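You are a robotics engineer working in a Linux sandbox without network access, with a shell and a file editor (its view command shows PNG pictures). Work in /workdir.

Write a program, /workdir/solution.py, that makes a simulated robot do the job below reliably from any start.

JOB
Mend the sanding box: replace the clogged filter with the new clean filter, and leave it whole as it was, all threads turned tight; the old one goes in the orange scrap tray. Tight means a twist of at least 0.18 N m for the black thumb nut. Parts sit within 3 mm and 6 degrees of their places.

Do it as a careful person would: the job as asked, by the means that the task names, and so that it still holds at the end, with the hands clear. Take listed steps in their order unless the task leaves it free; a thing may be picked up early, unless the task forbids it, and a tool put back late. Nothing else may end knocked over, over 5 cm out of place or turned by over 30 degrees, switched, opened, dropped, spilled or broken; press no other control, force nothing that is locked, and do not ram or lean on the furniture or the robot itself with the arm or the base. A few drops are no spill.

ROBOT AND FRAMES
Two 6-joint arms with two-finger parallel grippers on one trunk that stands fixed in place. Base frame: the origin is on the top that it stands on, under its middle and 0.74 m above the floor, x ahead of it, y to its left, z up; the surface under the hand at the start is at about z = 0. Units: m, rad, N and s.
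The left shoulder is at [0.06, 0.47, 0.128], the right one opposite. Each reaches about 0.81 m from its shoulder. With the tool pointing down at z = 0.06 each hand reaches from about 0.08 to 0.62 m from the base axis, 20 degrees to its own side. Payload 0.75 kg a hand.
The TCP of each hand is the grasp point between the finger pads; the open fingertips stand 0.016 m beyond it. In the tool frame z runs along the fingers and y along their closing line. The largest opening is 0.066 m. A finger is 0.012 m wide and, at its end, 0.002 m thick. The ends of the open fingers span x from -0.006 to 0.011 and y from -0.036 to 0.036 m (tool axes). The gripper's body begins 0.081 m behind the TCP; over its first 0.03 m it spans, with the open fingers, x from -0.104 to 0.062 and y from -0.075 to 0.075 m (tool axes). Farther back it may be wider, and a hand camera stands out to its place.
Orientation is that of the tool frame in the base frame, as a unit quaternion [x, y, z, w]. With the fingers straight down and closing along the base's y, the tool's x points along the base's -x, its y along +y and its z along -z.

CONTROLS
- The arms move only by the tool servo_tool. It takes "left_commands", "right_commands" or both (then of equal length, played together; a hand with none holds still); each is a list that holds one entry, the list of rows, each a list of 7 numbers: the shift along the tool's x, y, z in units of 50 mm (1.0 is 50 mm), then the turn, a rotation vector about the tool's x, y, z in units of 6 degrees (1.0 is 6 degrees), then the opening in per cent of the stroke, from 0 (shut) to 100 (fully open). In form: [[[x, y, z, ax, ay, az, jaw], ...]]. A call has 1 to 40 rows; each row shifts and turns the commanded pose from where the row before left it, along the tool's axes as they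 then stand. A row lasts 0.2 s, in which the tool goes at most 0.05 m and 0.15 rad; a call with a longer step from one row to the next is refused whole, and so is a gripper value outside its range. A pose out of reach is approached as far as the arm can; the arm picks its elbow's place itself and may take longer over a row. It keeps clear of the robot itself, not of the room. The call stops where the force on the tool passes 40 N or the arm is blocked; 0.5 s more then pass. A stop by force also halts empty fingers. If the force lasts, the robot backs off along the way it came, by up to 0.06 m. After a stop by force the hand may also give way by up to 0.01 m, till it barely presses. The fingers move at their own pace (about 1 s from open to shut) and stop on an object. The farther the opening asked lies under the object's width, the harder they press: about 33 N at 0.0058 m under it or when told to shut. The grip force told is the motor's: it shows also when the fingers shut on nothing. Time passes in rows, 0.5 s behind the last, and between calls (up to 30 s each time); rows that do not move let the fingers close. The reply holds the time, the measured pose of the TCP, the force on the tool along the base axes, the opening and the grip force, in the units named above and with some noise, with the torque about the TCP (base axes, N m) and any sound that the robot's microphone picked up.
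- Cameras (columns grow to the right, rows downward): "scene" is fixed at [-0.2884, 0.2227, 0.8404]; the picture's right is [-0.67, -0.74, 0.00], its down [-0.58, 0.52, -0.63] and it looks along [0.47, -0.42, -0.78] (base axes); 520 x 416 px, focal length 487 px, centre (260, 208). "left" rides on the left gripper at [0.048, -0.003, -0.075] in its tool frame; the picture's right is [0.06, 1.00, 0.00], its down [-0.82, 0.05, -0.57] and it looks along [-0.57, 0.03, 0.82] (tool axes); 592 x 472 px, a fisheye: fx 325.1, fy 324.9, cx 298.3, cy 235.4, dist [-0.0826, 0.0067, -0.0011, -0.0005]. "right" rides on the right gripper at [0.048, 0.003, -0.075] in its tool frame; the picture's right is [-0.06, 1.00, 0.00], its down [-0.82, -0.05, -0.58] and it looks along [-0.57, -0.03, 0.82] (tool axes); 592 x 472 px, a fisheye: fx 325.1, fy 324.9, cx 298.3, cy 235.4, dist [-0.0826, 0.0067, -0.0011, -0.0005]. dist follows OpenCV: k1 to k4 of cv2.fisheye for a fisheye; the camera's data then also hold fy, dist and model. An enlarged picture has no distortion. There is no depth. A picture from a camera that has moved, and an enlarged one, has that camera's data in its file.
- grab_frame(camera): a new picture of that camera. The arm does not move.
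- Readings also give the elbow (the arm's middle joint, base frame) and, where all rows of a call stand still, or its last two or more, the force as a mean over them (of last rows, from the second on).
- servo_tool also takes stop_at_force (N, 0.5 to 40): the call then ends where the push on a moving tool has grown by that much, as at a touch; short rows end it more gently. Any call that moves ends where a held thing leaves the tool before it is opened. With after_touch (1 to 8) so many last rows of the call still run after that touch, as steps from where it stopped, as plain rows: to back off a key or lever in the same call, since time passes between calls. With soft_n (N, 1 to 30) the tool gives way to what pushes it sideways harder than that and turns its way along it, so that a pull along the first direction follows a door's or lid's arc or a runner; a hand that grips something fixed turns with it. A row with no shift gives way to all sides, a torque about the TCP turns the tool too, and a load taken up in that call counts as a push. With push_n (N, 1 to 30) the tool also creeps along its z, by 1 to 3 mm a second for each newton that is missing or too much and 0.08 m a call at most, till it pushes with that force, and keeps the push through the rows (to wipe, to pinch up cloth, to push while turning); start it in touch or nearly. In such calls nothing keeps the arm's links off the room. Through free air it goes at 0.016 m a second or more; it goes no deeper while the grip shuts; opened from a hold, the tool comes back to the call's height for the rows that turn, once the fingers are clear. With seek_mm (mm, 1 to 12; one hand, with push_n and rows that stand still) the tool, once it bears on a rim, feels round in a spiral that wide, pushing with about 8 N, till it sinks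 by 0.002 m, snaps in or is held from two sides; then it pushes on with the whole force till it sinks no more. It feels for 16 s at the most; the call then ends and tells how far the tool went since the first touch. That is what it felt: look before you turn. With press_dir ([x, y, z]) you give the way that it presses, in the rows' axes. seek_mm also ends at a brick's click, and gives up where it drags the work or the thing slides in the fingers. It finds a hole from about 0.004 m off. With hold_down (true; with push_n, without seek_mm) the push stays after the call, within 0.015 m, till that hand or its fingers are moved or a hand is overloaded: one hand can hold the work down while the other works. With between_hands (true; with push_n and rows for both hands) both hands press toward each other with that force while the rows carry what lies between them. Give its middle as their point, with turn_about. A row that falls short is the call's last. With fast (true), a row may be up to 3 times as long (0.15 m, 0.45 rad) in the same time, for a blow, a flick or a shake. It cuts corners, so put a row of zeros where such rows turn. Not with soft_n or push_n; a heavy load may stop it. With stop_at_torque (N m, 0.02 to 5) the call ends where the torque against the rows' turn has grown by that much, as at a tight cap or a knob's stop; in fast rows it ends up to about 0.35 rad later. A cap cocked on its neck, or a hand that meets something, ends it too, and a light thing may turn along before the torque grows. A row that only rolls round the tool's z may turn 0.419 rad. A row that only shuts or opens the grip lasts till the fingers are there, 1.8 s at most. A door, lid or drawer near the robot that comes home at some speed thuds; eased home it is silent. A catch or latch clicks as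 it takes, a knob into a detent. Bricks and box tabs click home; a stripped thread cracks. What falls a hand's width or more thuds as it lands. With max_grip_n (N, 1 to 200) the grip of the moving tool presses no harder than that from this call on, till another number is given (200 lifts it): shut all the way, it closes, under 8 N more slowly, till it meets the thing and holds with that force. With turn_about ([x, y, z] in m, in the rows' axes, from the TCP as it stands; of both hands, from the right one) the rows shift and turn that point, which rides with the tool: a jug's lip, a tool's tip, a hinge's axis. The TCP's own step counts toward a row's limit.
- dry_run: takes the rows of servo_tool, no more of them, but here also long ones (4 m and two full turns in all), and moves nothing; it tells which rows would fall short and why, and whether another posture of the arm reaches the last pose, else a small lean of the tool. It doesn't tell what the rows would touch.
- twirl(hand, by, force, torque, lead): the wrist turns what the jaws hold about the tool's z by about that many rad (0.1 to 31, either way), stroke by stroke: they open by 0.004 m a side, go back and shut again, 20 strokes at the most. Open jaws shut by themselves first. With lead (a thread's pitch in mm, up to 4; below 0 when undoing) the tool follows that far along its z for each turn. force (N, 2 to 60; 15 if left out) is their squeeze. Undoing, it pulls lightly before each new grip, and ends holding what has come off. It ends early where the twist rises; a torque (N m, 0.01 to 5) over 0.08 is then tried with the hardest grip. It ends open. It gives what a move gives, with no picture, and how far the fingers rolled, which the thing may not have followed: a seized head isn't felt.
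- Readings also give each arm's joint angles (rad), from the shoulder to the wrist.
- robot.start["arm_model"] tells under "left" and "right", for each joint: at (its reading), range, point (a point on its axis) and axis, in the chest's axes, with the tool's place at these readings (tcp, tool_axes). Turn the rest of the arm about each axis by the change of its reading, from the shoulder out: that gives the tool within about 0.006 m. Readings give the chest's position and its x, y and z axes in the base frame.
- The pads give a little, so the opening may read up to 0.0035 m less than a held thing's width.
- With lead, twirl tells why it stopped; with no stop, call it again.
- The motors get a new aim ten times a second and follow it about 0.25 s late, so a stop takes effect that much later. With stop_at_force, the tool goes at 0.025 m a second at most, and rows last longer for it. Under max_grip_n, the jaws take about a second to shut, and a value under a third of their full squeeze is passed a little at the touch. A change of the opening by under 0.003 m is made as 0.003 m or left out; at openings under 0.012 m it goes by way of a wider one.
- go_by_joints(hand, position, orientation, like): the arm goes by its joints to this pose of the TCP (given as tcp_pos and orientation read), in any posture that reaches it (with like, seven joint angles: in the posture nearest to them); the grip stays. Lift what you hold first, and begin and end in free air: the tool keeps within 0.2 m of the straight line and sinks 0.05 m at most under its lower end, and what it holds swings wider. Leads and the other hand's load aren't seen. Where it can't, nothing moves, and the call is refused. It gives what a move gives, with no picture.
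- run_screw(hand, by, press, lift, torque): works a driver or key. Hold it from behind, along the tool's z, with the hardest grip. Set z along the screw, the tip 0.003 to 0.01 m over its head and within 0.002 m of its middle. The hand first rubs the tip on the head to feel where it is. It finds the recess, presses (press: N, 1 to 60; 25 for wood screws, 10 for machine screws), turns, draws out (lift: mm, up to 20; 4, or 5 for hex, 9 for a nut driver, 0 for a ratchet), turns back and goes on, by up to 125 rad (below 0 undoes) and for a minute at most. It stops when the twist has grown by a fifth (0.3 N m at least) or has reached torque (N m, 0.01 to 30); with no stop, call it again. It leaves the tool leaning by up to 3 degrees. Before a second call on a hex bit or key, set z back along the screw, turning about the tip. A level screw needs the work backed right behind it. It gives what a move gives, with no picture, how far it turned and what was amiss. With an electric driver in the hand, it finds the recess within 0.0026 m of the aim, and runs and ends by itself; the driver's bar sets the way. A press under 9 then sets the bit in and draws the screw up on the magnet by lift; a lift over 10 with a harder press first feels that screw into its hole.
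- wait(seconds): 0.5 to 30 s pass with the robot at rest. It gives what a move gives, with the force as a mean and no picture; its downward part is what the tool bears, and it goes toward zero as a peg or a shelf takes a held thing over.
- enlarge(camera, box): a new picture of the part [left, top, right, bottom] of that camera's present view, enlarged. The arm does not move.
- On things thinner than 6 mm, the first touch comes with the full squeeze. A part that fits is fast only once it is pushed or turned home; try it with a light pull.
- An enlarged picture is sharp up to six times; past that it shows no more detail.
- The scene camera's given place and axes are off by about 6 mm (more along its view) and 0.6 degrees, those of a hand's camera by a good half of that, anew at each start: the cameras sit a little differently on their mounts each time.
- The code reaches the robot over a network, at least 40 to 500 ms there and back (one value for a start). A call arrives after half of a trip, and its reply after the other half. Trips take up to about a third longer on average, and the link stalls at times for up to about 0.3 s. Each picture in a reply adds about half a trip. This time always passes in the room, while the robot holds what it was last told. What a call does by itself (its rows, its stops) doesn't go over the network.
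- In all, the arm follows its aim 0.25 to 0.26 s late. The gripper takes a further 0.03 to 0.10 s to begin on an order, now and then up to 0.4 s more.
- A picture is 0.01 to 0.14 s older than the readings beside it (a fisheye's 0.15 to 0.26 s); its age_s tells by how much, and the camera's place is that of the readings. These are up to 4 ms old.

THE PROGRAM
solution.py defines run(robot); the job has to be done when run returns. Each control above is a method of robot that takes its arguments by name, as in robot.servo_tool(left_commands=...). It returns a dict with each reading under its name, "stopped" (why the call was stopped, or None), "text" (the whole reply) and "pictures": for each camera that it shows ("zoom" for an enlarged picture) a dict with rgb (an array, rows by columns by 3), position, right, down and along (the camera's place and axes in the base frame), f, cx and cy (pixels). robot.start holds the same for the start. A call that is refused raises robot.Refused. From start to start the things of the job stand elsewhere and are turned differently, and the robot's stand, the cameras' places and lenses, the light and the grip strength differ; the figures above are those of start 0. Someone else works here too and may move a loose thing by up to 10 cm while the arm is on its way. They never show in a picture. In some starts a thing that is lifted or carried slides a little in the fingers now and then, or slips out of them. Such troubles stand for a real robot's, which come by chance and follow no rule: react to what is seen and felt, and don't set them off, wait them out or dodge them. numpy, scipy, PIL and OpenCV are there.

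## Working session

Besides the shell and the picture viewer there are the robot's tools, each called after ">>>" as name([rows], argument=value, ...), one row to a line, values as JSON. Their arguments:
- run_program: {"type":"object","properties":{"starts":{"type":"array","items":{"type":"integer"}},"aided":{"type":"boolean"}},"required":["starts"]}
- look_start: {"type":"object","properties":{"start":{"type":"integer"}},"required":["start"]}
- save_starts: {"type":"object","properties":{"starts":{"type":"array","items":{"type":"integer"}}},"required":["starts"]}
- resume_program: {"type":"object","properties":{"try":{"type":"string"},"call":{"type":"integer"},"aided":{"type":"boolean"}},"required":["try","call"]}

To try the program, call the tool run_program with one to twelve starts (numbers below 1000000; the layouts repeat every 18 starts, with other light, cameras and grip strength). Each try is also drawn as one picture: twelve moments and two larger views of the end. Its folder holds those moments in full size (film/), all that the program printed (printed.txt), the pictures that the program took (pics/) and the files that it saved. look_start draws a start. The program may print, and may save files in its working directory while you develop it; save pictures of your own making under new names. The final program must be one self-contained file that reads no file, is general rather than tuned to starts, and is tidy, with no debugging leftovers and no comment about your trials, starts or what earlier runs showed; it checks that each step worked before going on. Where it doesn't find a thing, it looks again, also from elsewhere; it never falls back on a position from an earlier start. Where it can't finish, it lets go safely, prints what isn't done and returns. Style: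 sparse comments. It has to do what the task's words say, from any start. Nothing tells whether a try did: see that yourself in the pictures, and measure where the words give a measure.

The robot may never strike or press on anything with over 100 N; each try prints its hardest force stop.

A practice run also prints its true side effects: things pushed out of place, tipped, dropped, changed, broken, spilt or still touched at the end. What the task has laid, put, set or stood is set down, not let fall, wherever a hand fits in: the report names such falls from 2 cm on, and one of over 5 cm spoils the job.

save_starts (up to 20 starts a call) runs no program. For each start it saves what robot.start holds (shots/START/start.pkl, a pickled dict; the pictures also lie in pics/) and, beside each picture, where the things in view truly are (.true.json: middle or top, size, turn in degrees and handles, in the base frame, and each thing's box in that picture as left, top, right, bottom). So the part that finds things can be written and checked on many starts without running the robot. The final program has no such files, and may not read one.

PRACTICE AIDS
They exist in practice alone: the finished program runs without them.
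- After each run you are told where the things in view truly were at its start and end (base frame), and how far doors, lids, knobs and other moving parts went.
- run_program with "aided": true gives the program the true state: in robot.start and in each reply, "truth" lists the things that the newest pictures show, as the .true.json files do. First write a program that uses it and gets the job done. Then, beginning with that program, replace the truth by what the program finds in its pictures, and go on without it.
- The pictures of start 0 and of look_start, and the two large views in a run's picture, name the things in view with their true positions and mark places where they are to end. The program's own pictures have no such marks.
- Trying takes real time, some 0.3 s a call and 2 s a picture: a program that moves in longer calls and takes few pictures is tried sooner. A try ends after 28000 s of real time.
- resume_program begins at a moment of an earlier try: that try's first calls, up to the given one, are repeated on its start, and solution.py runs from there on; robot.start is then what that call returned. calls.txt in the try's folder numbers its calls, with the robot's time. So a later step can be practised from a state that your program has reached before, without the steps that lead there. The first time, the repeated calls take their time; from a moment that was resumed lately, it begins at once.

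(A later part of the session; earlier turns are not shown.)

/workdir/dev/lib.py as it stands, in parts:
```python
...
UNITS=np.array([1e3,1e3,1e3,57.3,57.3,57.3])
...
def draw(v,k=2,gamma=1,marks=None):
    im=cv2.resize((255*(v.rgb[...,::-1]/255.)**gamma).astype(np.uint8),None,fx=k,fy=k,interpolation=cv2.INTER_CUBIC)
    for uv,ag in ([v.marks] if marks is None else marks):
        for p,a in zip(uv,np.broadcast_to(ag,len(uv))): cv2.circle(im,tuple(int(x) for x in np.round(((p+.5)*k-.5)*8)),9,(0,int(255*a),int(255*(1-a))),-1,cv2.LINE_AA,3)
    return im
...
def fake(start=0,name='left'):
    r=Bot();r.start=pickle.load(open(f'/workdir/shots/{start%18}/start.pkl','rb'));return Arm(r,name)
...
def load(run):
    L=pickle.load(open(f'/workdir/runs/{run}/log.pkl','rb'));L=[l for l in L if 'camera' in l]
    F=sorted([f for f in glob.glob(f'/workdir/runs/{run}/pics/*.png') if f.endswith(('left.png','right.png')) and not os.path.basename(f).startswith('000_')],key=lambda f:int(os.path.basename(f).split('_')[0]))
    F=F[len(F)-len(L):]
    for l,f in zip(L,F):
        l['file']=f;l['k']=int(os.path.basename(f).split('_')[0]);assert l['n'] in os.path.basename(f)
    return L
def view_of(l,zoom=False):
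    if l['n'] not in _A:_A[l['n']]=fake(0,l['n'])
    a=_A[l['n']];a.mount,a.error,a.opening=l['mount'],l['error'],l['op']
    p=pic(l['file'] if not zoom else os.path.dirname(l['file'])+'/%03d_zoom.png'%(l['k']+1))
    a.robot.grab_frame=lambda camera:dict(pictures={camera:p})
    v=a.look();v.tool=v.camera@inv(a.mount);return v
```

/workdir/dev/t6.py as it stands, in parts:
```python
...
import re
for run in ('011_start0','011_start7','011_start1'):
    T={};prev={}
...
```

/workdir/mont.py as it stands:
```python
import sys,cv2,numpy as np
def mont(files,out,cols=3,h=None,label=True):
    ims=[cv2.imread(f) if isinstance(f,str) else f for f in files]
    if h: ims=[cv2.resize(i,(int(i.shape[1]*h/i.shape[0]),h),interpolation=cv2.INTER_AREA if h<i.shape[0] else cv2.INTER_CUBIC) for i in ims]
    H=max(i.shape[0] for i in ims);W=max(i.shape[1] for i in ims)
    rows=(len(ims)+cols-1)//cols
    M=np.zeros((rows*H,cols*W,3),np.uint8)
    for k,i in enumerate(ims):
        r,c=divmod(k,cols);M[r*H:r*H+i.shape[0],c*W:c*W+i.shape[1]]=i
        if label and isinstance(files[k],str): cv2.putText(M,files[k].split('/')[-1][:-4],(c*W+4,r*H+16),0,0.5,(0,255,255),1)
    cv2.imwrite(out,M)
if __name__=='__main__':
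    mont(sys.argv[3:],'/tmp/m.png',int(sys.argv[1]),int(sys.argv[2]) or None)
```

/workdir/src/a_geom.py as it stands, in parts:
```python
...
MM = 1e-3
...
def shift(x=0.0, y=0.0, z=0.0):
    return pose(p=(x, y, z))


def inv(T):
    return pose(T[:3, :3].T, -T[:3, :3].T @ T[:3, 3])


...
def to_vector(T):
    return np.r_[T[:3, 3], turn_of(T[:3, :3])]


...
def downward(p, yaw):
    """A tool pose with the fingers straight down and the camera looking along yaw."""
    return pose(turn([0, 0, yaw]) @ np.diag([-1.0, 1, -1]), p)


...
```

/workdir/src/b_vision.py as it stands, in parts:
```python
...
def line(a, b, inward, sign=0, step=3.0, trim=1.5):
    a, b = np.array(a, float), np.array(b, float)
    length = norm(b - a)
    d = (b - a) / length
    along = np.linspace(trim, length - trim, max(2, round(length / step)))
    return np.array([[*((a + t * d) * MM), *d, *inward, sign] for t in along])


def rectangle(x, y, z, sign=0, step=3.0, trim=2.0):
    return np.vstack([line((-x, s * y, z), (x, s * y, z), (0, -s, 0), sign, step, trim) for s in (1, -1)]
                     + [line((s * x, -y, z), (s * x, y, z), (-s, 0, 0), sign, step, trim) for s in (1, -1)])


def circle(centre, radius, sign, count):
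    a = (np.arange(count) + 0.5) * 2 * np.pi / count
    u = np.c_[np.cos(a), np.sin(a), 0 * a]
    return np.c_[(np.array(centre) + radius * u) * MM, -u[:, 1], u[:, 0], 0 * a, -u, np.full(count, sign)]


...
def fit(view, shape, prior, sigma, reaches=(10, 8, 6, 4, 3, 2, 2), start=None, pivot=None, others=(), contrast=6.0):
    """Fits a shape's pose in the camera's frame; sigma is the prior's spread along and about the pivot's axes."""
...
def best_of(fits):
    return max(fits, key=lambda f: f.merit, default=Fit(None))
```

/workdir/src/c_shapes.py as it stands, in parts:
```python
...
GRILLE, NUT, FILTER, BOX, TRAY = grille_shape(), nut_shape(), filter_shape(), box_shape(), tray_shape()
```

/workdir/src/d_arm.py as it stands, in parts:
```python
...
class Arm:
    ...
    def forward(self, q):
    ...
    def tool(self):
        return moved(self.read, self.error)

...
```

View /tmp/m.png

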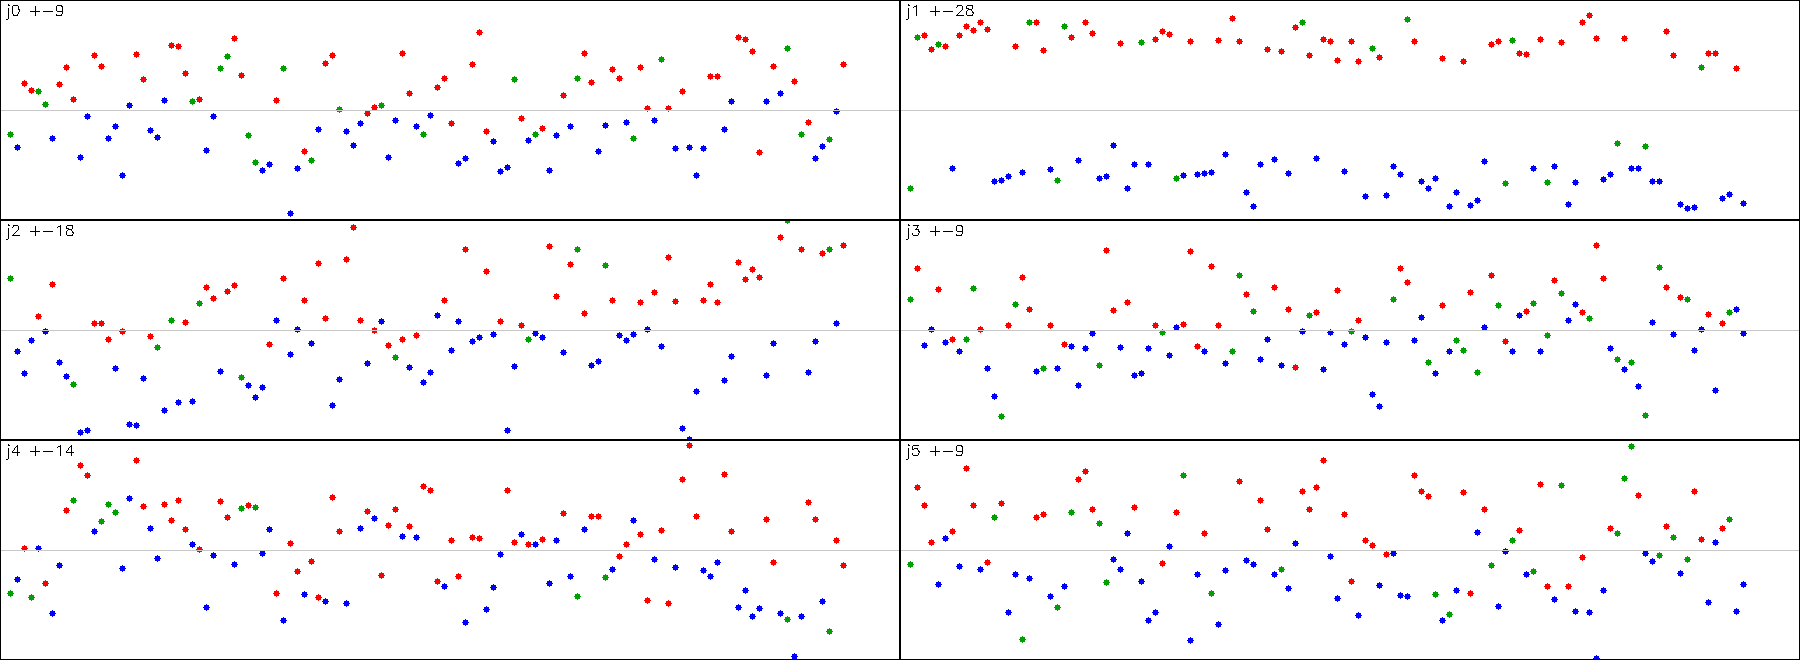

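```bash
cd /workdir; python3 - <<'E'
import pickle,numpy as np,cv2,sys
sys.path.insert(0,'/workdir');from mont import mont
np.set_printoptions(precision=2,suppress=True,linewidth=200)
R=pickle.load(open('runs/012_start0/R.pkl','rb'))
C=np.cumsum([r[1] for r in R],0)*1e3;JA=np.array([r[4] for r in R])*1e3
ims=[];RES=[]
for j in range(6):
    im=np.full((220,600,3),255,np.uint8);s=8
    lag=C[:,j]-JA[:,j];d=np.r_[0,np.diff(JA[:,j])];m=abs(d)>1.2;t=np.arange(len(d))/100
    A=np.c_[np.ones(len(d)),t,np.sign(d)];x=np.linalg.lstsq(A[m],lag[m],rcond=None)[0];res=lag-A@x;RES.append(np.where(m,res,np.nan))
    for q,l,w in zip(JA[m,j]-JA[:,j].mean(),res[m],d[m]): cv2.circle(im,(int(300+q*10),int(110-l*s)),3,(0,0,255) if w>0 else (255,0,0),-1)
    cv2.line(im,(0,110),(900,110),(200,200,200));cv2.rectangle(im,(0,0),(599,219),0);cv2.putText(im,f'j{j}',(5,15),0,.5,0);ims.append(im)
    print(j,x,res[m].std())
RES=np.array(RES);print(np.ma.corrcoef(np.ma.masked_invalid(RES)).data)
mont(ims,'/tmp/m.png',3)
E
```

```text
0 [-1351.16    -0.16     2.33] 2.218371120866234
1 [-306.71   -4.13   17.12] 3.252371237692048
2 [-1339.14     6.11     5.92] 5.10997407682815
3 [6.53 1.21 2.02] 2.0243507550036894
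4 [-1485.79    -2.47     2.72] 4.298637581831287
5 [224.31  -1.29   2.55] 2.579818147148164
[[ 1.    0.22 -0.08 -0.29  0.16  0.48]
 [ 0.22  1.   -0.7  -0.11  0.53  0.18]
 [-0.08 -0.7   1.    0.04 -0.8  -0.03]
 [-0.29 -0.11  0.04  1.   -0.12 -0.25]
 [ 0.16  0.53 -0.8  -0.12  1.    0.1 ]
 [ 0.48  0.18 -0.03 -0.25  0.1   1.  ]]
```

View /tmp/m.png

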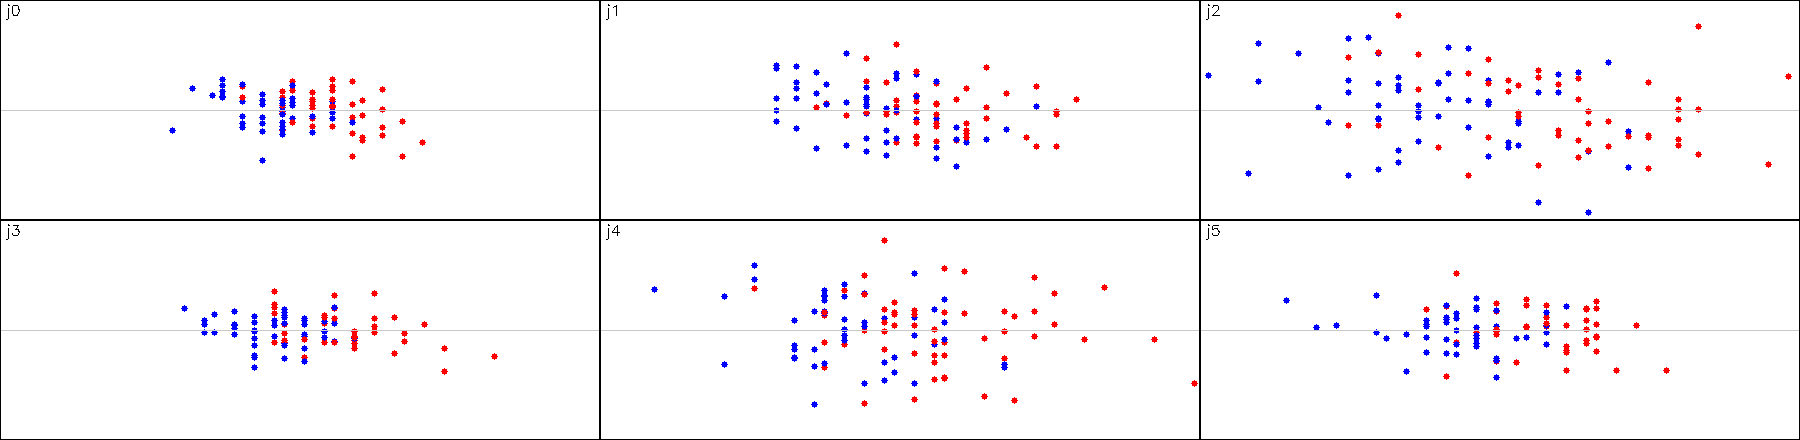

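```bash
cd /workdir; python3 - <<'E'
exec(open('/workdir/dev/lib.py').read())
R=pickle.load(open('runs/012_start0/R.pkl','rb'));a=fake(0,'left')
c=np.array([r[1] for r in R]);C=np.cumsum(c,0);JA=np.array([r[4] for r in R]);J=a.forward(JA.mean(0))[1]
d=np.vstack([np.zeros(6),np.diff(JA,axis=0)]);t=np.arange(len(d))/100;RES=[]
for j in range(6):
    lag=C[:,j]-JA[:,j];m=abs(d[:,j])>1.2e-3;A=np.c_[np.ones(len(d)),t,np.sign(d[:,j])];x=np.linalg.lstsq(A[m],lag[m],rcond=None)[0];RES.append(lag-A@x)
RES=np.array(RES).T;ok=(abs(d[:,:3])>.5e-3).all(1)
X=RES@J.T*UNITS;cc=c@J.T*UNITS
print(ok.sum(),'sd',X[ok].std(0))
o2=ok[1:]&ok[:-1];print('auto1',[round(np.corrcoef(X[1:][o2,k],X[:-1][o2,k])[0,1],2) for k in range(6)])
for par in (0,1):
    o=o2&(np.arange(len(o2))%2==par);print(' diff sd, parity',par,(X[1:]-X[:-1])[o].std(0))
o3=ok[2:]&ok[:-2];print('auto2',[round(np.corrcoef(X[2:][o3,k],X[:-2][o3,k])[0,1],2) for k in range(6)])
print('with cmd',[round(np.corrcoef(X[ok,k],cc[ok,k])[0,1],2) for k in range(6)])
W=np.array([r[2] for r in R])@J.T*UNITS;print('with way',[round(np.corrcoef(X[ok,k],W[ok,k])[0,1],2) for k in range(6)])
for i in range(30,50):print(ok[i],cc[i,:3],X[i,:3])
E
```

```text
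80 sd [0.95 0.7  1.18 0.2  0.12 0.16]
auto1 [np.float64(0.23), np.float64(0.51), np.float64(0.5), np.float64(-0.12), np.float64(0.4), np.float64(0.08)]
 diff sd, parity 0 [1.11 0.62 1.2  0.28 0.15 0.16]
 diff sd, parity 1 [1.16 0.75 1.08 0.28 0.13 0.23]
auto2 [np.float64(0.25), np.float64(0.38), np.float64(0.33), np.float64(-0.11), np.float64(-0.1), np.float64(0.05)]
with cmd [np.float64(0.02), np.float64(-0.1), np.float64(0.14), np.float64(0.2), np.float64(0.2), np.float64(0.07)]
with way [np.float64(0.05), np.float64(-0.06), np.float64(0.29), np.float64(0.16), np.float64(0.19), np.float64(0.05)]
False [ 0.25 -2.99 -8.3 ] [-1.82  0.34  0.51]
False [-3.11  4.68 12.62] [-2.21  0.3   0.89]
True [-0.47 -1.61 -4.04] [-1.4   0.33 -2.1 ]
False [ 0.48 -3.27 -9.18] [ 0.32 -1.14 -5.31]
False [ 2.    3.05 19.4 ] [ 0.83  0.12 -0.67]
False [  0.19  -2.42 -17.33] [2.21 0.58 1.22]
True [ 4.02 -1.55 -0.63] [ 1.27  0.02 -0.15]
True [ 1.02  3.03 -4.82] [ 1.13 -0.43  1.56]
False [-4.51 -1.48 20.76] [0.03 1.   5.37]
False [-2.68  2.59 -7.95] [-1.11 -0.72 -1.25]
True [  4.95  -5.67 -13.65] [ 1.83  0.64 -0.68]
True [ 0.97  2.72 15.35] [ 1.67  0.77 -2.29]
True [-4.49  4.19 -1.04] [ 2.68 -0.1  -0.31]
False [-1.33 -2.75  5.43] [ 1.19  0.34 -1.86]
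True [  1.91   2.   -21.37] [ 0.13 -0.44 -1.68]
True [-1.12 -0.29 17.83] [-0.12 -1.83 -1.58]
True [ -0.7   -5.4  -15.71] [-0.44 -0.96 -0.67]
False [ 0.93 -0.54  2.87] [-0.77 -0.7   0.57]
True [ 0.02  4.52 13.6 ] [-0.59  0.65 -0.31]
True [ 1.01  1.31 -0.15] [-0.01  0.02 -0.32]
```

```bash
cd /workdir; cat > dev/t7.py <<'E'
exec(open('/workdir/dev/lib.py').read())
import re
ims=[]
for run,calls in (('011_start0',(189,400,484,566,585)),('011_start4',(207,290,377)),('011_start7',(213,297))):
    N=open(f'runs/{run}/notes.txt').read().split('\n')
    for l in load(run):
        if l['call'] in calls:
            v=view_of(l);P=v.tool@inv(downward([0,0,.007],0))
            F=[fit(v,NUT,inv(v.camera)@P,[.003]*3+[.01,.01,.002],(4,3,2,2),inv(v.camera)@P@shift(x*MM,y*MM,z*MM),contrast=3) for x in range(-4,5,2) for y in range(-4,5,2) for z in (-4,0,4)]
            f=best_of(F);fit(v,NUT,f.T,[.0001]*6,(2,),contrast=3)
            print(run,l['call'],round(f.share,2),f.count,to_vector(inv(P)@v.camera@f.T)*UNITS,sum(g.share>f.share-.05 for g in F),[re.sub(' +',' ',x) for x in N if x.startswith('%d '%(l['call']-1))][:1])
            ims.append(draw(v,2,0.6)[180:620,380:820])
mont(ims,'/tmp/m.png',5,360)
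E
python3 dev/t7.py
```

```text
011_start0 189 0.57 92 [-0.33  0.22  1.52  0.   -0.05  0.  ] 7 ['188 239 l sees box 0.51 469 [161.44 -49.86 78.58] 87.54 tilt 0.0 err [-0.54 3.29 3.41]']
011_start0 400 0.71 95 [ 2.01 -0.44 -0.38  0.04  0.07  0.  ] 12 ['399 534 r sees box 0.59 452 [163.84 -45.65 79.55] 90.49 tilt 0.0 err [ 2.26 -0.03 3.85]']
011_start0 484 0.71 95 [ 0.06 -1.27  0.89 -0.04 -0.   -0.  ] 13 ['483 652 r sees box 0.61 447 [162.91 -47.42 79.45] 90.65 tilt 0.0 err [ 2.01 -0.08 3.72]']
011_start0 566 0.7 95 [ 0.09 -0.41  0.03 -0.06  0.07 -0.  ] 10 ['565 764 r sees box 0.67 451 [162.71 -50.29 83.56] 90.61 tilt 0.0 err [ 2.32 -0.11 3.88]']
011_start0 585 0.83 78 [ 2.44 -0.11 -2.37 -0.06  0.13  0.  ] 17 []
011_start4 207 0.65 94 [-0.68 -0.56  0.58 -0.04  0.06 -0.  ] 12 ['206 313 r sees box 0.69 453 [162.26 -41.9 77.6 ] 90.64 tilt 0.0 err [1.18 0.59 4.39]']
011_start4 290 0.66 94 [ 0.08 -0.48  1.64 -0.12  0.07 -0.  ] 13 ['289 440 r sees box 0.59 457 [162.38 -41.98 77.82] 90.49 tilt 0.0 err [1.23 0.58 4.37]']
011_start4 377 0.67 94 [-0.93 -0.27  1.62 -0.06 -0.05  0.  ] 15 ['376 571 r sees box 0.61 453 [162.44 -38.7 74.39] 90.58 tilt 0.0 err [1.44 0.62 4.43]']
011_start7 213 0.69 94 [ 0.05  0.36 -0.45 -0.08 -0.01 -0.  ] 12 ['212 298 r sees box 0.5 443 [161.19 -47.16 83.61] 89.0 tilt 0.0 err [ 0.16 -1.47 3.91]']
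011_start7 297 0.68 94 [ 0.79 -0.4   1.72 -0.08  0.05 -0.  ] 12 ['296 414 r sees box 0.7 451 [159.95 -49.31 85.55] 89.72 tilt 6.57 err [ 0.05 -1.5 4.01]']
```

View /tmp/m.png

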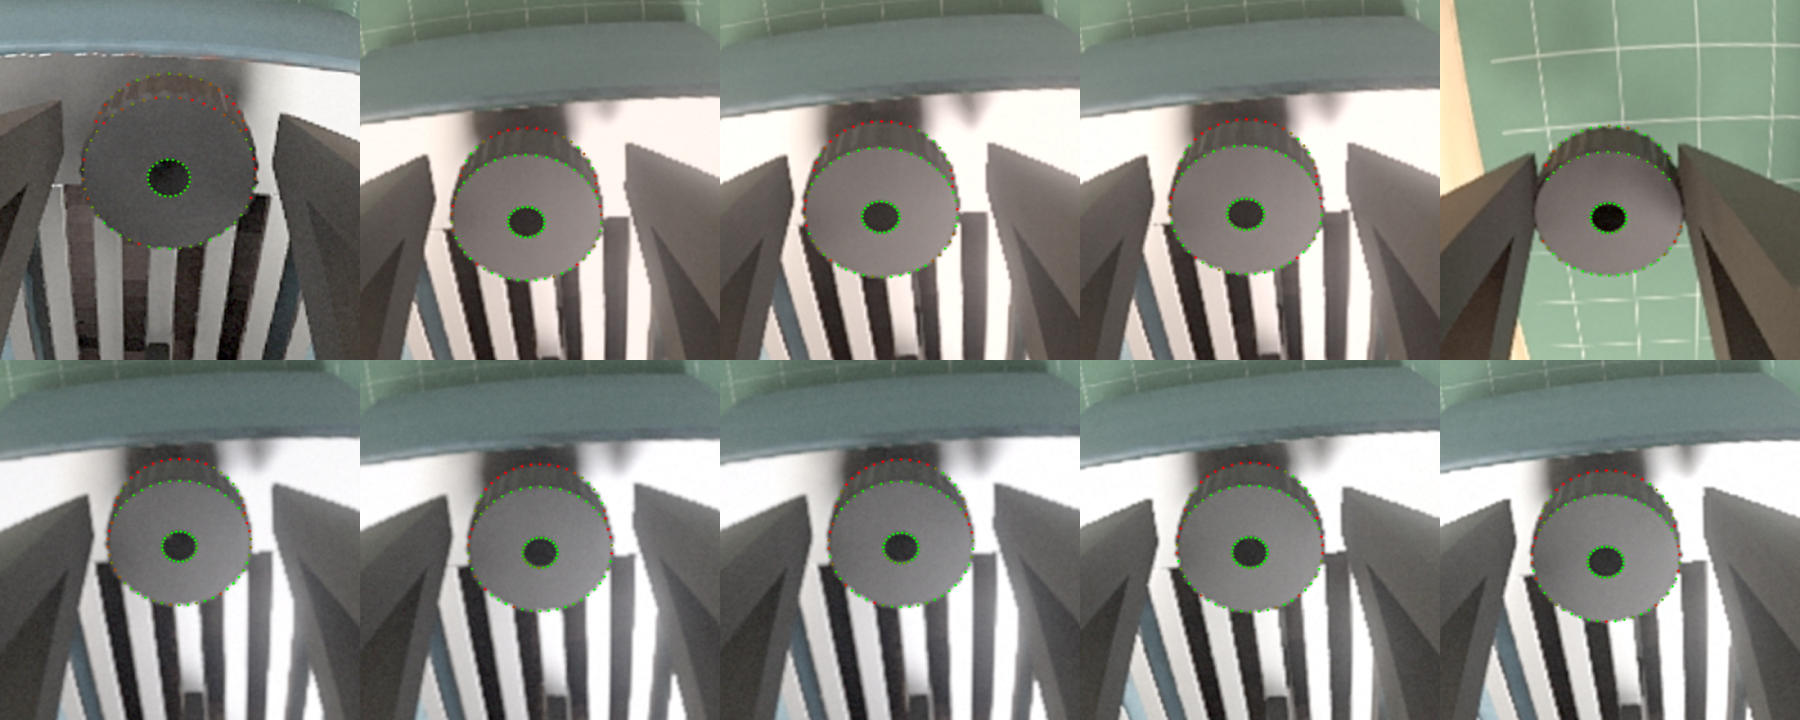

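```bash
cd /workdir; awk '$1>=384 && $1<=404' runs/011_start7/notes.txt | sed 's/  */ /g' | cut -c1-260; awk '$1>=384 && $1<=392' runs/011_start7/trace.txt | sed 's/  */ /g' | cut -c1-160; python3 - <<'E'
exec(open('/workdir/dev/lib.py').read())
L=[l for l in load('011_start7') if 384<=l['call']<=400]
for l in L: print(l['call'],[(t['centre'],t['tilt']) for t in l['truth'] if 'nut' in t['name']])
mont([l['file'] for l in L][:4],'/tmp/m.png',4,330)
E
```

```text
384 533 r sees box 0.8 340 [162.55 -50. 83.27] 87.94 tilt 0.04 err [-0.34 -1.49 3.99]
384 533 r pull 6.71 [-1.4 -3.4 -1.7]
389 541 right stopped stopped in row 6 (right hand): the held thing left the tool; the commanded pose is now the measured one
389 541 MISHAP the right nut slipped out of the fingers
396 550 r sees right nut 0.74 100 [ 303.15 -105.77 27.8 ] 90.18 tilt 0.06 err [-0.38 -1.47 3.99]
399 553 r sees right nut 0.72 97 [ 304.27 -104.92 24.6 ] 90.18 tilt 0.03 err [-0.38 -1.47 3.99]
401 555 r sees right nut 0.71 94 [ 304.03 -105.52 24.29] 90.18 tilt 0.04 err [-0.38 -1.47 3.99]
403 557 r sees right nut 0.68 94 [ 304.64 -104.83 24.01] 90.18 tilt 0.13 err [-0.38 -1.47 3.99]
404 558 r grips right nut 26.2 [ 0.65 -0.15 1.11 -0.13 0.02 0.33]
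385 534.8 r step [ 159.3 -128.4 127.9] miss [ 0.1 -1.2 -1.6 -0.08 0.08 -0. ] lead [ 3. -17. -7. -3. 2. 4.] F [-0.4 0.2 -2.9] op 26.2
386 536.0 r step [ 159.4 -127.6 138. ] miss [ 0.2 -0.4 0.5 -0.08 0.08 -0. ] lead [ 4. -17. -7. -4. 2. 2.] F [ 0.3 -0.1 -2.5] op 26.2
387 537.2 r step [ 159.2 -128.1 160.6] miss [-0.2 -0.5 0.6 0.33 0. -0.32] lead [ 2. -17. -7. -3. 2. 2.] F [ 0.8 -0.1 -2.3] op 26.2
388 539.6 r step [ 302.3 -109.5 158.9] miss [-0.22 -0.03 -1.1 -0.21 0.53 -0.41] lead [-2. 17. -7. -7. 2. -2.] F [-3. -4. -2.] op 26.2
391 544.0 r step [ 303. -108.6 81.3] miss [-0.5 -1. -4. -0.42 0.39 -0.01] lead [ 1. -17. -7. -2. 2. 4.] F [-0.3 -0.3 -3. ] op 11.9
392 545.5 r step [ 303.5 -107.6 95.3] miss [-0. -0. -0. -0.08 -0.08 0.16] lead [ 2. -17. -7. -2. 2. 2.] F [-0.6 -0.1 -2.8] op 11.9
384 [([0.302, 0.017, 0.018], 0), ([0.16, -0.125, 0.108], 0)]
396 [([0.302, 0.017, 0.018], 0), ([0.304, -0.102, 0.018], 0)]
399 [([0.302, 0.017, 0.018], 0), ([0.304, -0.102, 0.018], 0)]
```

View /tmp/m.png

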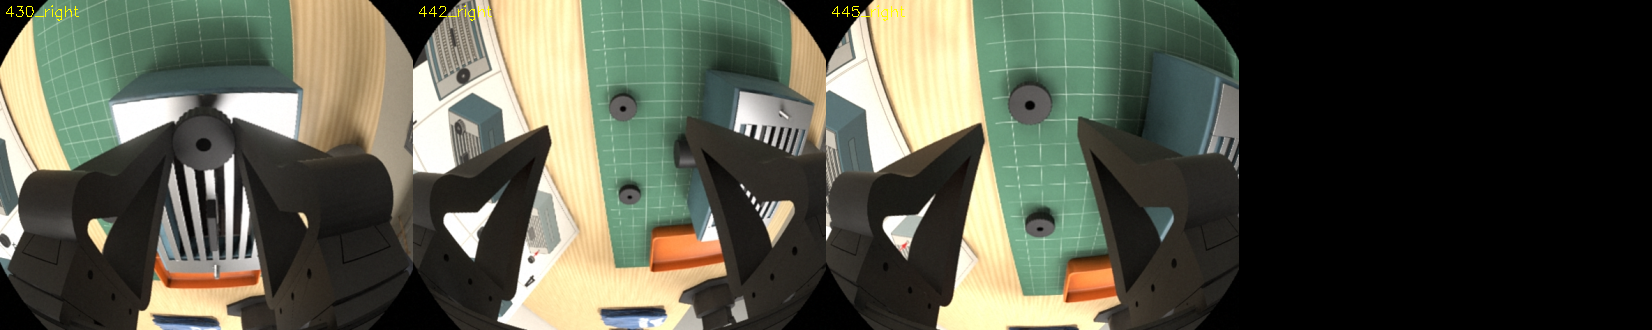

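```bash
cd /workdir; ls; wc -l src/*.py dev/*.py; cat mk.sh; cat src/a_geom.py src/b_vision.py
```

```text
__pycache__
dev
mk.sh
mont.py
pics
runs
shots
solution.py
src
start0
   97 src/a_geom.py
  201 src/b_vision.py
   78 src/c_shapes.py
  184 src/d_arm.py
  457 src/e_job.py
   36 src/z_dev.py
   36 dev/boxfit.py
   22 dev/e1.py
   17 dev/e2.py
   14 dev/e3.py
   24 dev/e4.py
   49 dev/e5.py
   83 dev/e6.py
   27 dev/e7.py
   13 dev/e8.py
    4 dev/ed.py
   31 dev/fing.py
   55 dev/fing2.py
   23 dev/kin.py
    7 dev/ld.py
   54 dev/lib.py
   44 dev/lib0.py
   47 dev/mock.py
   15 dev/obox.py
   16 dev/obox2.py
   11 dev/plot.py
   28 dev/t1.py
   16 dev/t2.py
   14 dev/t3.py
   23 dev/t4.py
   27 dev/t5.py
   14 dev/t6.py
   13 dev/t7.py
  115 dev/vis.py
 1895 total
#!/bin/bash
cd /workdir; cat src/a_geom.py src/b_vision.py src/c_shapes.py src/d_arm.py "$@" src/z_dev.py > solution.py; python3 -m py_compile solution.py
"""Replaces the filter of the sanding box.

Each hand camera is calibrated on its own fingers. Edge models of the parts, fitted to its pictures, give
the tool's true pose, and the arm is then brought to its aim joint by joint, through the joints' friction.
"""
from itertools import combinations

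import cv2
import numpy as np
from scipy.spatial.transform import Rotation

MM = 1e-3
DEG = np.pi / 180


class Trouble(Exception):
    """The job cannot go on."""


class Mishap(Trouble):
    """A step went wrong and may be tried again."""


# ---------------------------------------------------------------- poses

def pose(R=None, p=(0, 0, 0)):
    T = np.eye(4)
    if R is not None:
        T[:3, :3] = R
    T[:3, 3] = p
    return T


def shift(x=0.0, y=0.0, z=0.0):
    return pose(p=(x, y, z))


def inv(T):
    return pose(T[:3, :3].T, -T[:3, :3].T @ T[:3, 3])


def apply(T, P):
    return np.asarray(P) @ T[:3, :3].T + T[:3, 3]


def turn(v):
    return Rotation.from_rotvec(v).as_matrix()


def turn_of(R):
    return Rotation.from_matrix(R).as_rotvec()


def from_vector(v):
    return pose(turn(v[3:]), v[:3])


def to_vector(T):
    return np.r_[T[:3, 3], turn_of(T[:3, :3])]


def gap(A, B):
    """Shift and turn from A to B, both in the base axes."""
    return np.r_[B[:3, 3] - A[:3, 3], turn_of(B[:3, :3] @ A[:3, :3].T)]


def moved(T, d):
    return pose(turn(d[3:]) @ T[:3, :3], T[:3, 3] + d[:3])


def level(p, yaw):
    return pose(turn([0, 0, yaw]), p)


def downward(p, yaw):
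    """A tool pose with the fingers straight down and the camera looking along yaw."""
    return pose(turn([0, 0, yaw]) @ np.diag([-1.0, 1, -1]), p)


def yaw_of(T):
    return np.arctan2(T[1, 0] - T[0, 1], T[0, 0] + T[1, 1])


def heading(tool):
    return np.arctan2(-tool[1, 0], -tool[0, 0])


def tilt_of(T):
    return np.arccos(min(1.0, abs(T[2, 2])))


def wrap(a, period=2 * np.pi):
    return (a + period / 2) % period - period / 2


norm = np.linalg.norm


# ---------------------------------------------------------------- pictures and edge fitting

class View:
    def __init__(self, picture):
        self.rgb = picture['rgb']
        self.h, self.w = self.rgb.shape[:2]
        self.f = np.array([picture['f'], picture.get('fy', picture['f'])])
        self.c = np.array([picture['cx'], picture['cy']], float)
        self.dist = picture['dist'] if picture.get('model') == 'fisheye' else None
        axes = np.array([picture['right'], picture['down'], picture['along']]).T
        self.camera = pose(Rotation.from_matrix(axes).as_matrix(), picture['position'])
        self.smooth = cv2.GaussianBlur(self.rgb.astype(np.float32), (0, 0), 0.7)
        self.free = np.zeros((self.h, self.w), np.uint8)
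        self.free[4:-4, 4:-4] = 1
        if self.dist is not None:
            rows, cols = np.ogrid[:self.h, :self.w]
            self.free[np.hypot(cols - self.c[0], rows - self.c[1]) > 305] = 0

    def bend(self, t):
        k, s = self.dist, t * t
        return 1 + s * (k[0] + s * (k[1] + s * (k[2] + s * k[3])))

    def project(self, P):
        if self.dist is None:
            return P[..., :2] / np.maximum(P[..., 2:], MM) * self.f + self.c
        r = np.hypot(P[..., 0], P[..., 1]) + 1e-9
        t = np.minimum(np.arctan2(r, P[..., 2]), 1.5)
        return P[..., :2] * (t * self.bend(t) / r)[..., None] * self.f + self.c

    def sample(self, uv, image=None):
        uv = uv.astype(np.float32)
        return cv2.remap(self.smooth if image is None else image, uv[..., 0], uv[..., 1], cv2.INTER_LINEAR,
                         borderMode=cv2.BORDER_REPLICATE)

    def shows(self, uv):
        ij = np.clip(uv, 0, [self.w - 1, self.h - 1]).astype(int)
        return self.free[ij[..., 1], ij[..., 0]] > 0

    def from_above(self, centre, half, res):
        """The level plane through centre as a picture whose columns run along x and rows along y."""
        steps = np.arange(-round(half / res), round(half / res) + 1) * res
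        X, Y = np.meshgrid(steps, steps)
        uv = self.project(apply(inv(self.camera), np.stack([X, Y, 0 * X], -1) + centre))
        return self.sample(uv), self.shows(uv)


class Shape:
    """Edge samples (place, direction, inner side, 1 if brighter inside, -1 if darker, 0 if unknown) and blocks."""

    def __init__(self, edges, blocks=()):
        self.edges = np.vstack(edges)
        self.blocks = np.array(blocks).reshape(-1, 2, 3)

    def __add__(self, other):
        return Shape([self.edges, other.edges], np.vstack([self.blocks, other.blocks]))

    def shifted(self, *by):
        edges = self.edges.copy()
        edges[:, :3] += by
        return Shape([edges], self.blocks + by)

    def unsigned(self):
        return Shape([np.c_[self.edges[:, :9], np.zeros(len(self.edges))]], self.blocks)


def line(a, b, inward, sign=0, step=3.0, trim=1.5):
    a, b = np.array(a, float), np.array(b, float)
    length = norm(b - a)
    d = (b - a) / length
    along = np.linspace(trim, length - trim, max(2, round(length / step)))
    return np.array([[*((a + t * d) * MM), *d, *inward, sign] for t in along])


def rectangle(x, y, z, sign=0, step=3.0, trim=2.0):
    return np.vstack([line((-x, s * y, z), (x, s * y, z), (0, -s, 0), sign, step, trim) for s in (1, -1)]
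                     + [line((s * x, -y, z), (s * x, y, z), (-s, 0, 0), sign, step, trim) for s in (1, -1)])


def circle(centre, radius, sign, count):
    a = (np.arange(count) + 0.5) * 2 * np.pi / count
    u = np.c_[np.cos(a), np.sin(a), 0 * a]
    return np.c_[(np.array(centre) + radius * u) * MM, -u[:, 1], u[:, 0], 0 * a, -u, np.full(count, sign)]


def block(x0, x1, y0, y1, z0, z1):
    return np.array([[x0, y0, z0], [x1, y1, z1]]) * MM


def hidden(P, eye, blocks, margin):
    if len(blocks) == 0:
        return np.zeros(len(P), bool)
    d = eye - P
    d = np.where(np.abs(d) < 1e-9, 1e-9, d)[:, None]
    a, b = (blocks[:, 0] - margin - P[:, None]) / d, (blocks[:, 1] + margin - P[:, None]) / d
    enter, leave = np.minimum(a, b).max(2), np.maximum(a, b).min(2)
    return ((leave > np.maximum(enter, 0) + 0.004) & (enter < 1)).any(1)


def visible_edges(view, shape, T, others):
    """The samples in sight with the shape at T in the camera's frame, their pixels and their inward normals."""
    E = shape.edges
    P = apply(T, E[:, :3])
    uv = view.project(P)
    ok = view.shows(uv) & (P[:, 2] > 0.01) & ~hidden(E[:, :3], inv(T)[:3, 3], shape.blocks, -0.2 * MM)
    for other, U in others:
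        ok &= ~hidden(apply(inv(U), P), inv(U)[:3, 3], other.blocks, 1.5 * MM)
    E, P, uv = E[ok], P[ok], uv[ok]
    t = view.project(P + E[:, 3:6] @ T[:3, :3].T * 1e-4) - uv
    n = np.c_[-t[:, 1], t[:, 0]] / (norm(t, axis=1)[:, None] + 1e-12)
    inner = view.project(P + E[:, 6:9] @ T[:3, :3].T * 1e-4) - uv
    return E, P, uv, n * np.where((n * inner).sum(1) < 0, -1, 1)[:, None]


def nearest_edges(view, uv, n, sign, reach):
    s = np.arange(-reach - 1, reach + 1.01, 0.5)
    across = uv[:, None] + n[:, None] * s[None, :, None]
    along = np.c_[-n[:, 1], n[:, 0]][:, None]
    profile = sum(view.sample(across + along * k) for k in (-1.2, 0, 1.2)) / 3
    g, s = profile[:, 2:] - profile[:, :-2], s[1:-1]
    m = np.where(sign[:, None] == 0, np.sqrt((g ** 2).mean(2)), np.maximum(g.mean(2) * sign[:, None], 0))
    peak = (m[:, 1:-1] >= m[:, :-2]) & (m[:, 1:-1] > m[:, 2:])
    k = (peak * np.sqrt(m[:, 1:-1]) * np.exp(-0.5 * (s[1:-1] / reach) ** 2)).argmax(1) + 1
    i = np.arange(len(m))
    a, b, c, found = m[i, k - 1], m[i, k], m[i, k + 1], peak[i, k - 1]
    return s[k] + 0.25 * (a - c) / np.minimum(a - 2 * b + c, -1e-6) * found, b * found


class Fit:
    def __init__(self, T, share=0.0, count=0):
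        self.T, self.share, self.count = T, share, count
        self.merit = share * share * count


def fit(view, shape, prior, sigma, reaches=(10, 8, 6, 4, 3, 2, 2), start=None, pivot=None, others=(), contrast=6.0):
    """Fits a shape's pose in the camera's frame; sigma is the prior's spread along and about the pivot's axes."""
    pivot = prior if pivot is None else pivot
    back, sigma = inv(pivot), np.asarray(sigma, float)
    T = prior if start is None else start
    for reach in reaches:
        E, P, uv, n = visible_edges(view, shape, T, others)
        if len(E) < 10:
            return Fit(T)
        off, strength = nearest_edges(view, uv, n, E[:, 9], reach)
        trust = strength ** 2 / (strength ** 2 + contrast ** 2)
        g = np.stack([((view.project(P + d * 1e-5) - uv) * n).sum(1) / 1e-5 for d in pivot[:3, :3].T], 1)
        J = np.c_[g, np.cross(apply(back, P), g)]
        x, dx = to_vector(back @ T @ inv(prior) @ pivot), np.zeros(6)
        for width in (reach / 2, reach / 3, reach / 5):
            w = trust / (1 + ((off - J @ dx) / width) ** 2) ** 1.5 / max(1, reach / 2) ** 2
            dx = np.linalg.solve(J.T @ (J * w[:, None]) + np.diag(sigma ** -2), J.T @ (w * off) - x / sigma ** 2)
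        T = pivot @ from_vector(dx) @ back @ T
    agree = trust * np.exp(-(off - J @ dx) ** 2)
    view.marks = (uv, agree)  #dev
    return Fit(T, agree.mean(), len(E))


def candidates(view, shape, centre, radius, yaws, heights=(0.0,), count=8, res=1.25 * MM):
    """Level poses within radius of centre at which the shape's top edges match the picture best."""
    E = shape.edges[(np.abs(shape.edges[:, 2]) < 4 * MM) & (np.abs(shape.edges[:, 5]) < 0.1)]
    half = round(norm(E[:, :2], axis=1).max() / res) + 1
    stencils = []
    for yaw in yaws:
        R = turn([0, 0, yaw])[:2, :2]
        ij, n = np.round(E[:, :2] @ R.T / res).astype(int) + half, E[:, 6:8] @ R.T
        doubled = np.c_[n[:, 0] ** 2 - n[:, 1] ** 2, 2 * n[:, 0] * n[:, 1]]
        stencil = np.zeros((2 * half + 1, 2 * half + 1, 4), np.float32)
        np.add.at(stencil, (ij[:, 1], ij[:, 0]), np.c_[n * E[:, 9:], doubled * (E[:, 9:] == 0)])
        stencils.append(stencil)
    peaks = []
    for dz in heights:
        middle = np.asarray(centre) + [0, 0, dz]
        image, shown = view.from_above(middle, radius + half * res, res)
        gx, gy = (cv2.Sobel(image, cv2.CV_32F, *d) / 8 for d in ((1, 0), (0, 1)))
        lx, ly = gx.mean(2), gy.mean(2)
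        size, power = np.hypot(lx, ly) + 5, (gx ** 2 + gy ** 2).mean(2) + 16
        field = np.dstack([lx / size, ly / size, (gx ** 2 - gy ** 2).mean(2) / power, 2 * (gx * gy).mean(2) / power])
        field = cv2.GaussianBlur((field * shown[..., None]).astype(np.float32), (0, 0), 1.0)
        for yaw, stencil in zip(yaws, stencils):
            score = cv2.matchTemplate(field, stencil, cv2.TM_CCORR)
            rows, cols = np.nonzero(score >= cv2.dilate(score, np.ones((7, 7), np.uint8)))
            for k in np.argsort(-score[rows, cols])[:4]:
                xy = (np.array([cols[k], rows[k]]) - score.shape[0] // 2) * res
                peaks.append((score[rows[k], cols[k]], middle + [*xy, 0], yaw))
    best = []
    for _, p, yaw in sorted(peaks, key=lambda peak: -peak[0]):
        if all(norm(p - q) > 6 * MM or abs(wrap(yaw - a, np.pi)) > 8 * DEG for q, a in best):
            best.append((p, yaw))
            if len(best) == count:
                break
    return [level(p, yaw) for p, yaw in best]


def search(view, shape, centre, radius, yaws, heights=(0.0,), lean=0.06, **options):
    sigma = [0.01, 0.01, max(0.002, np.ptp(heights)), lean, lean, 0.1 if len(yaws) > 1 else 0.002]
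    return [fit(view, shape, inv(view.camera) @ T, sigma, (8, 6, 6, 4, 4, 3, 2, 2), **options)
            for T in candidates(view, shape, centre, radius, yaws, heights)]


def best_of(fits):
    return max(fits, key=lambda f: f.merit, default=Fit(None))
```

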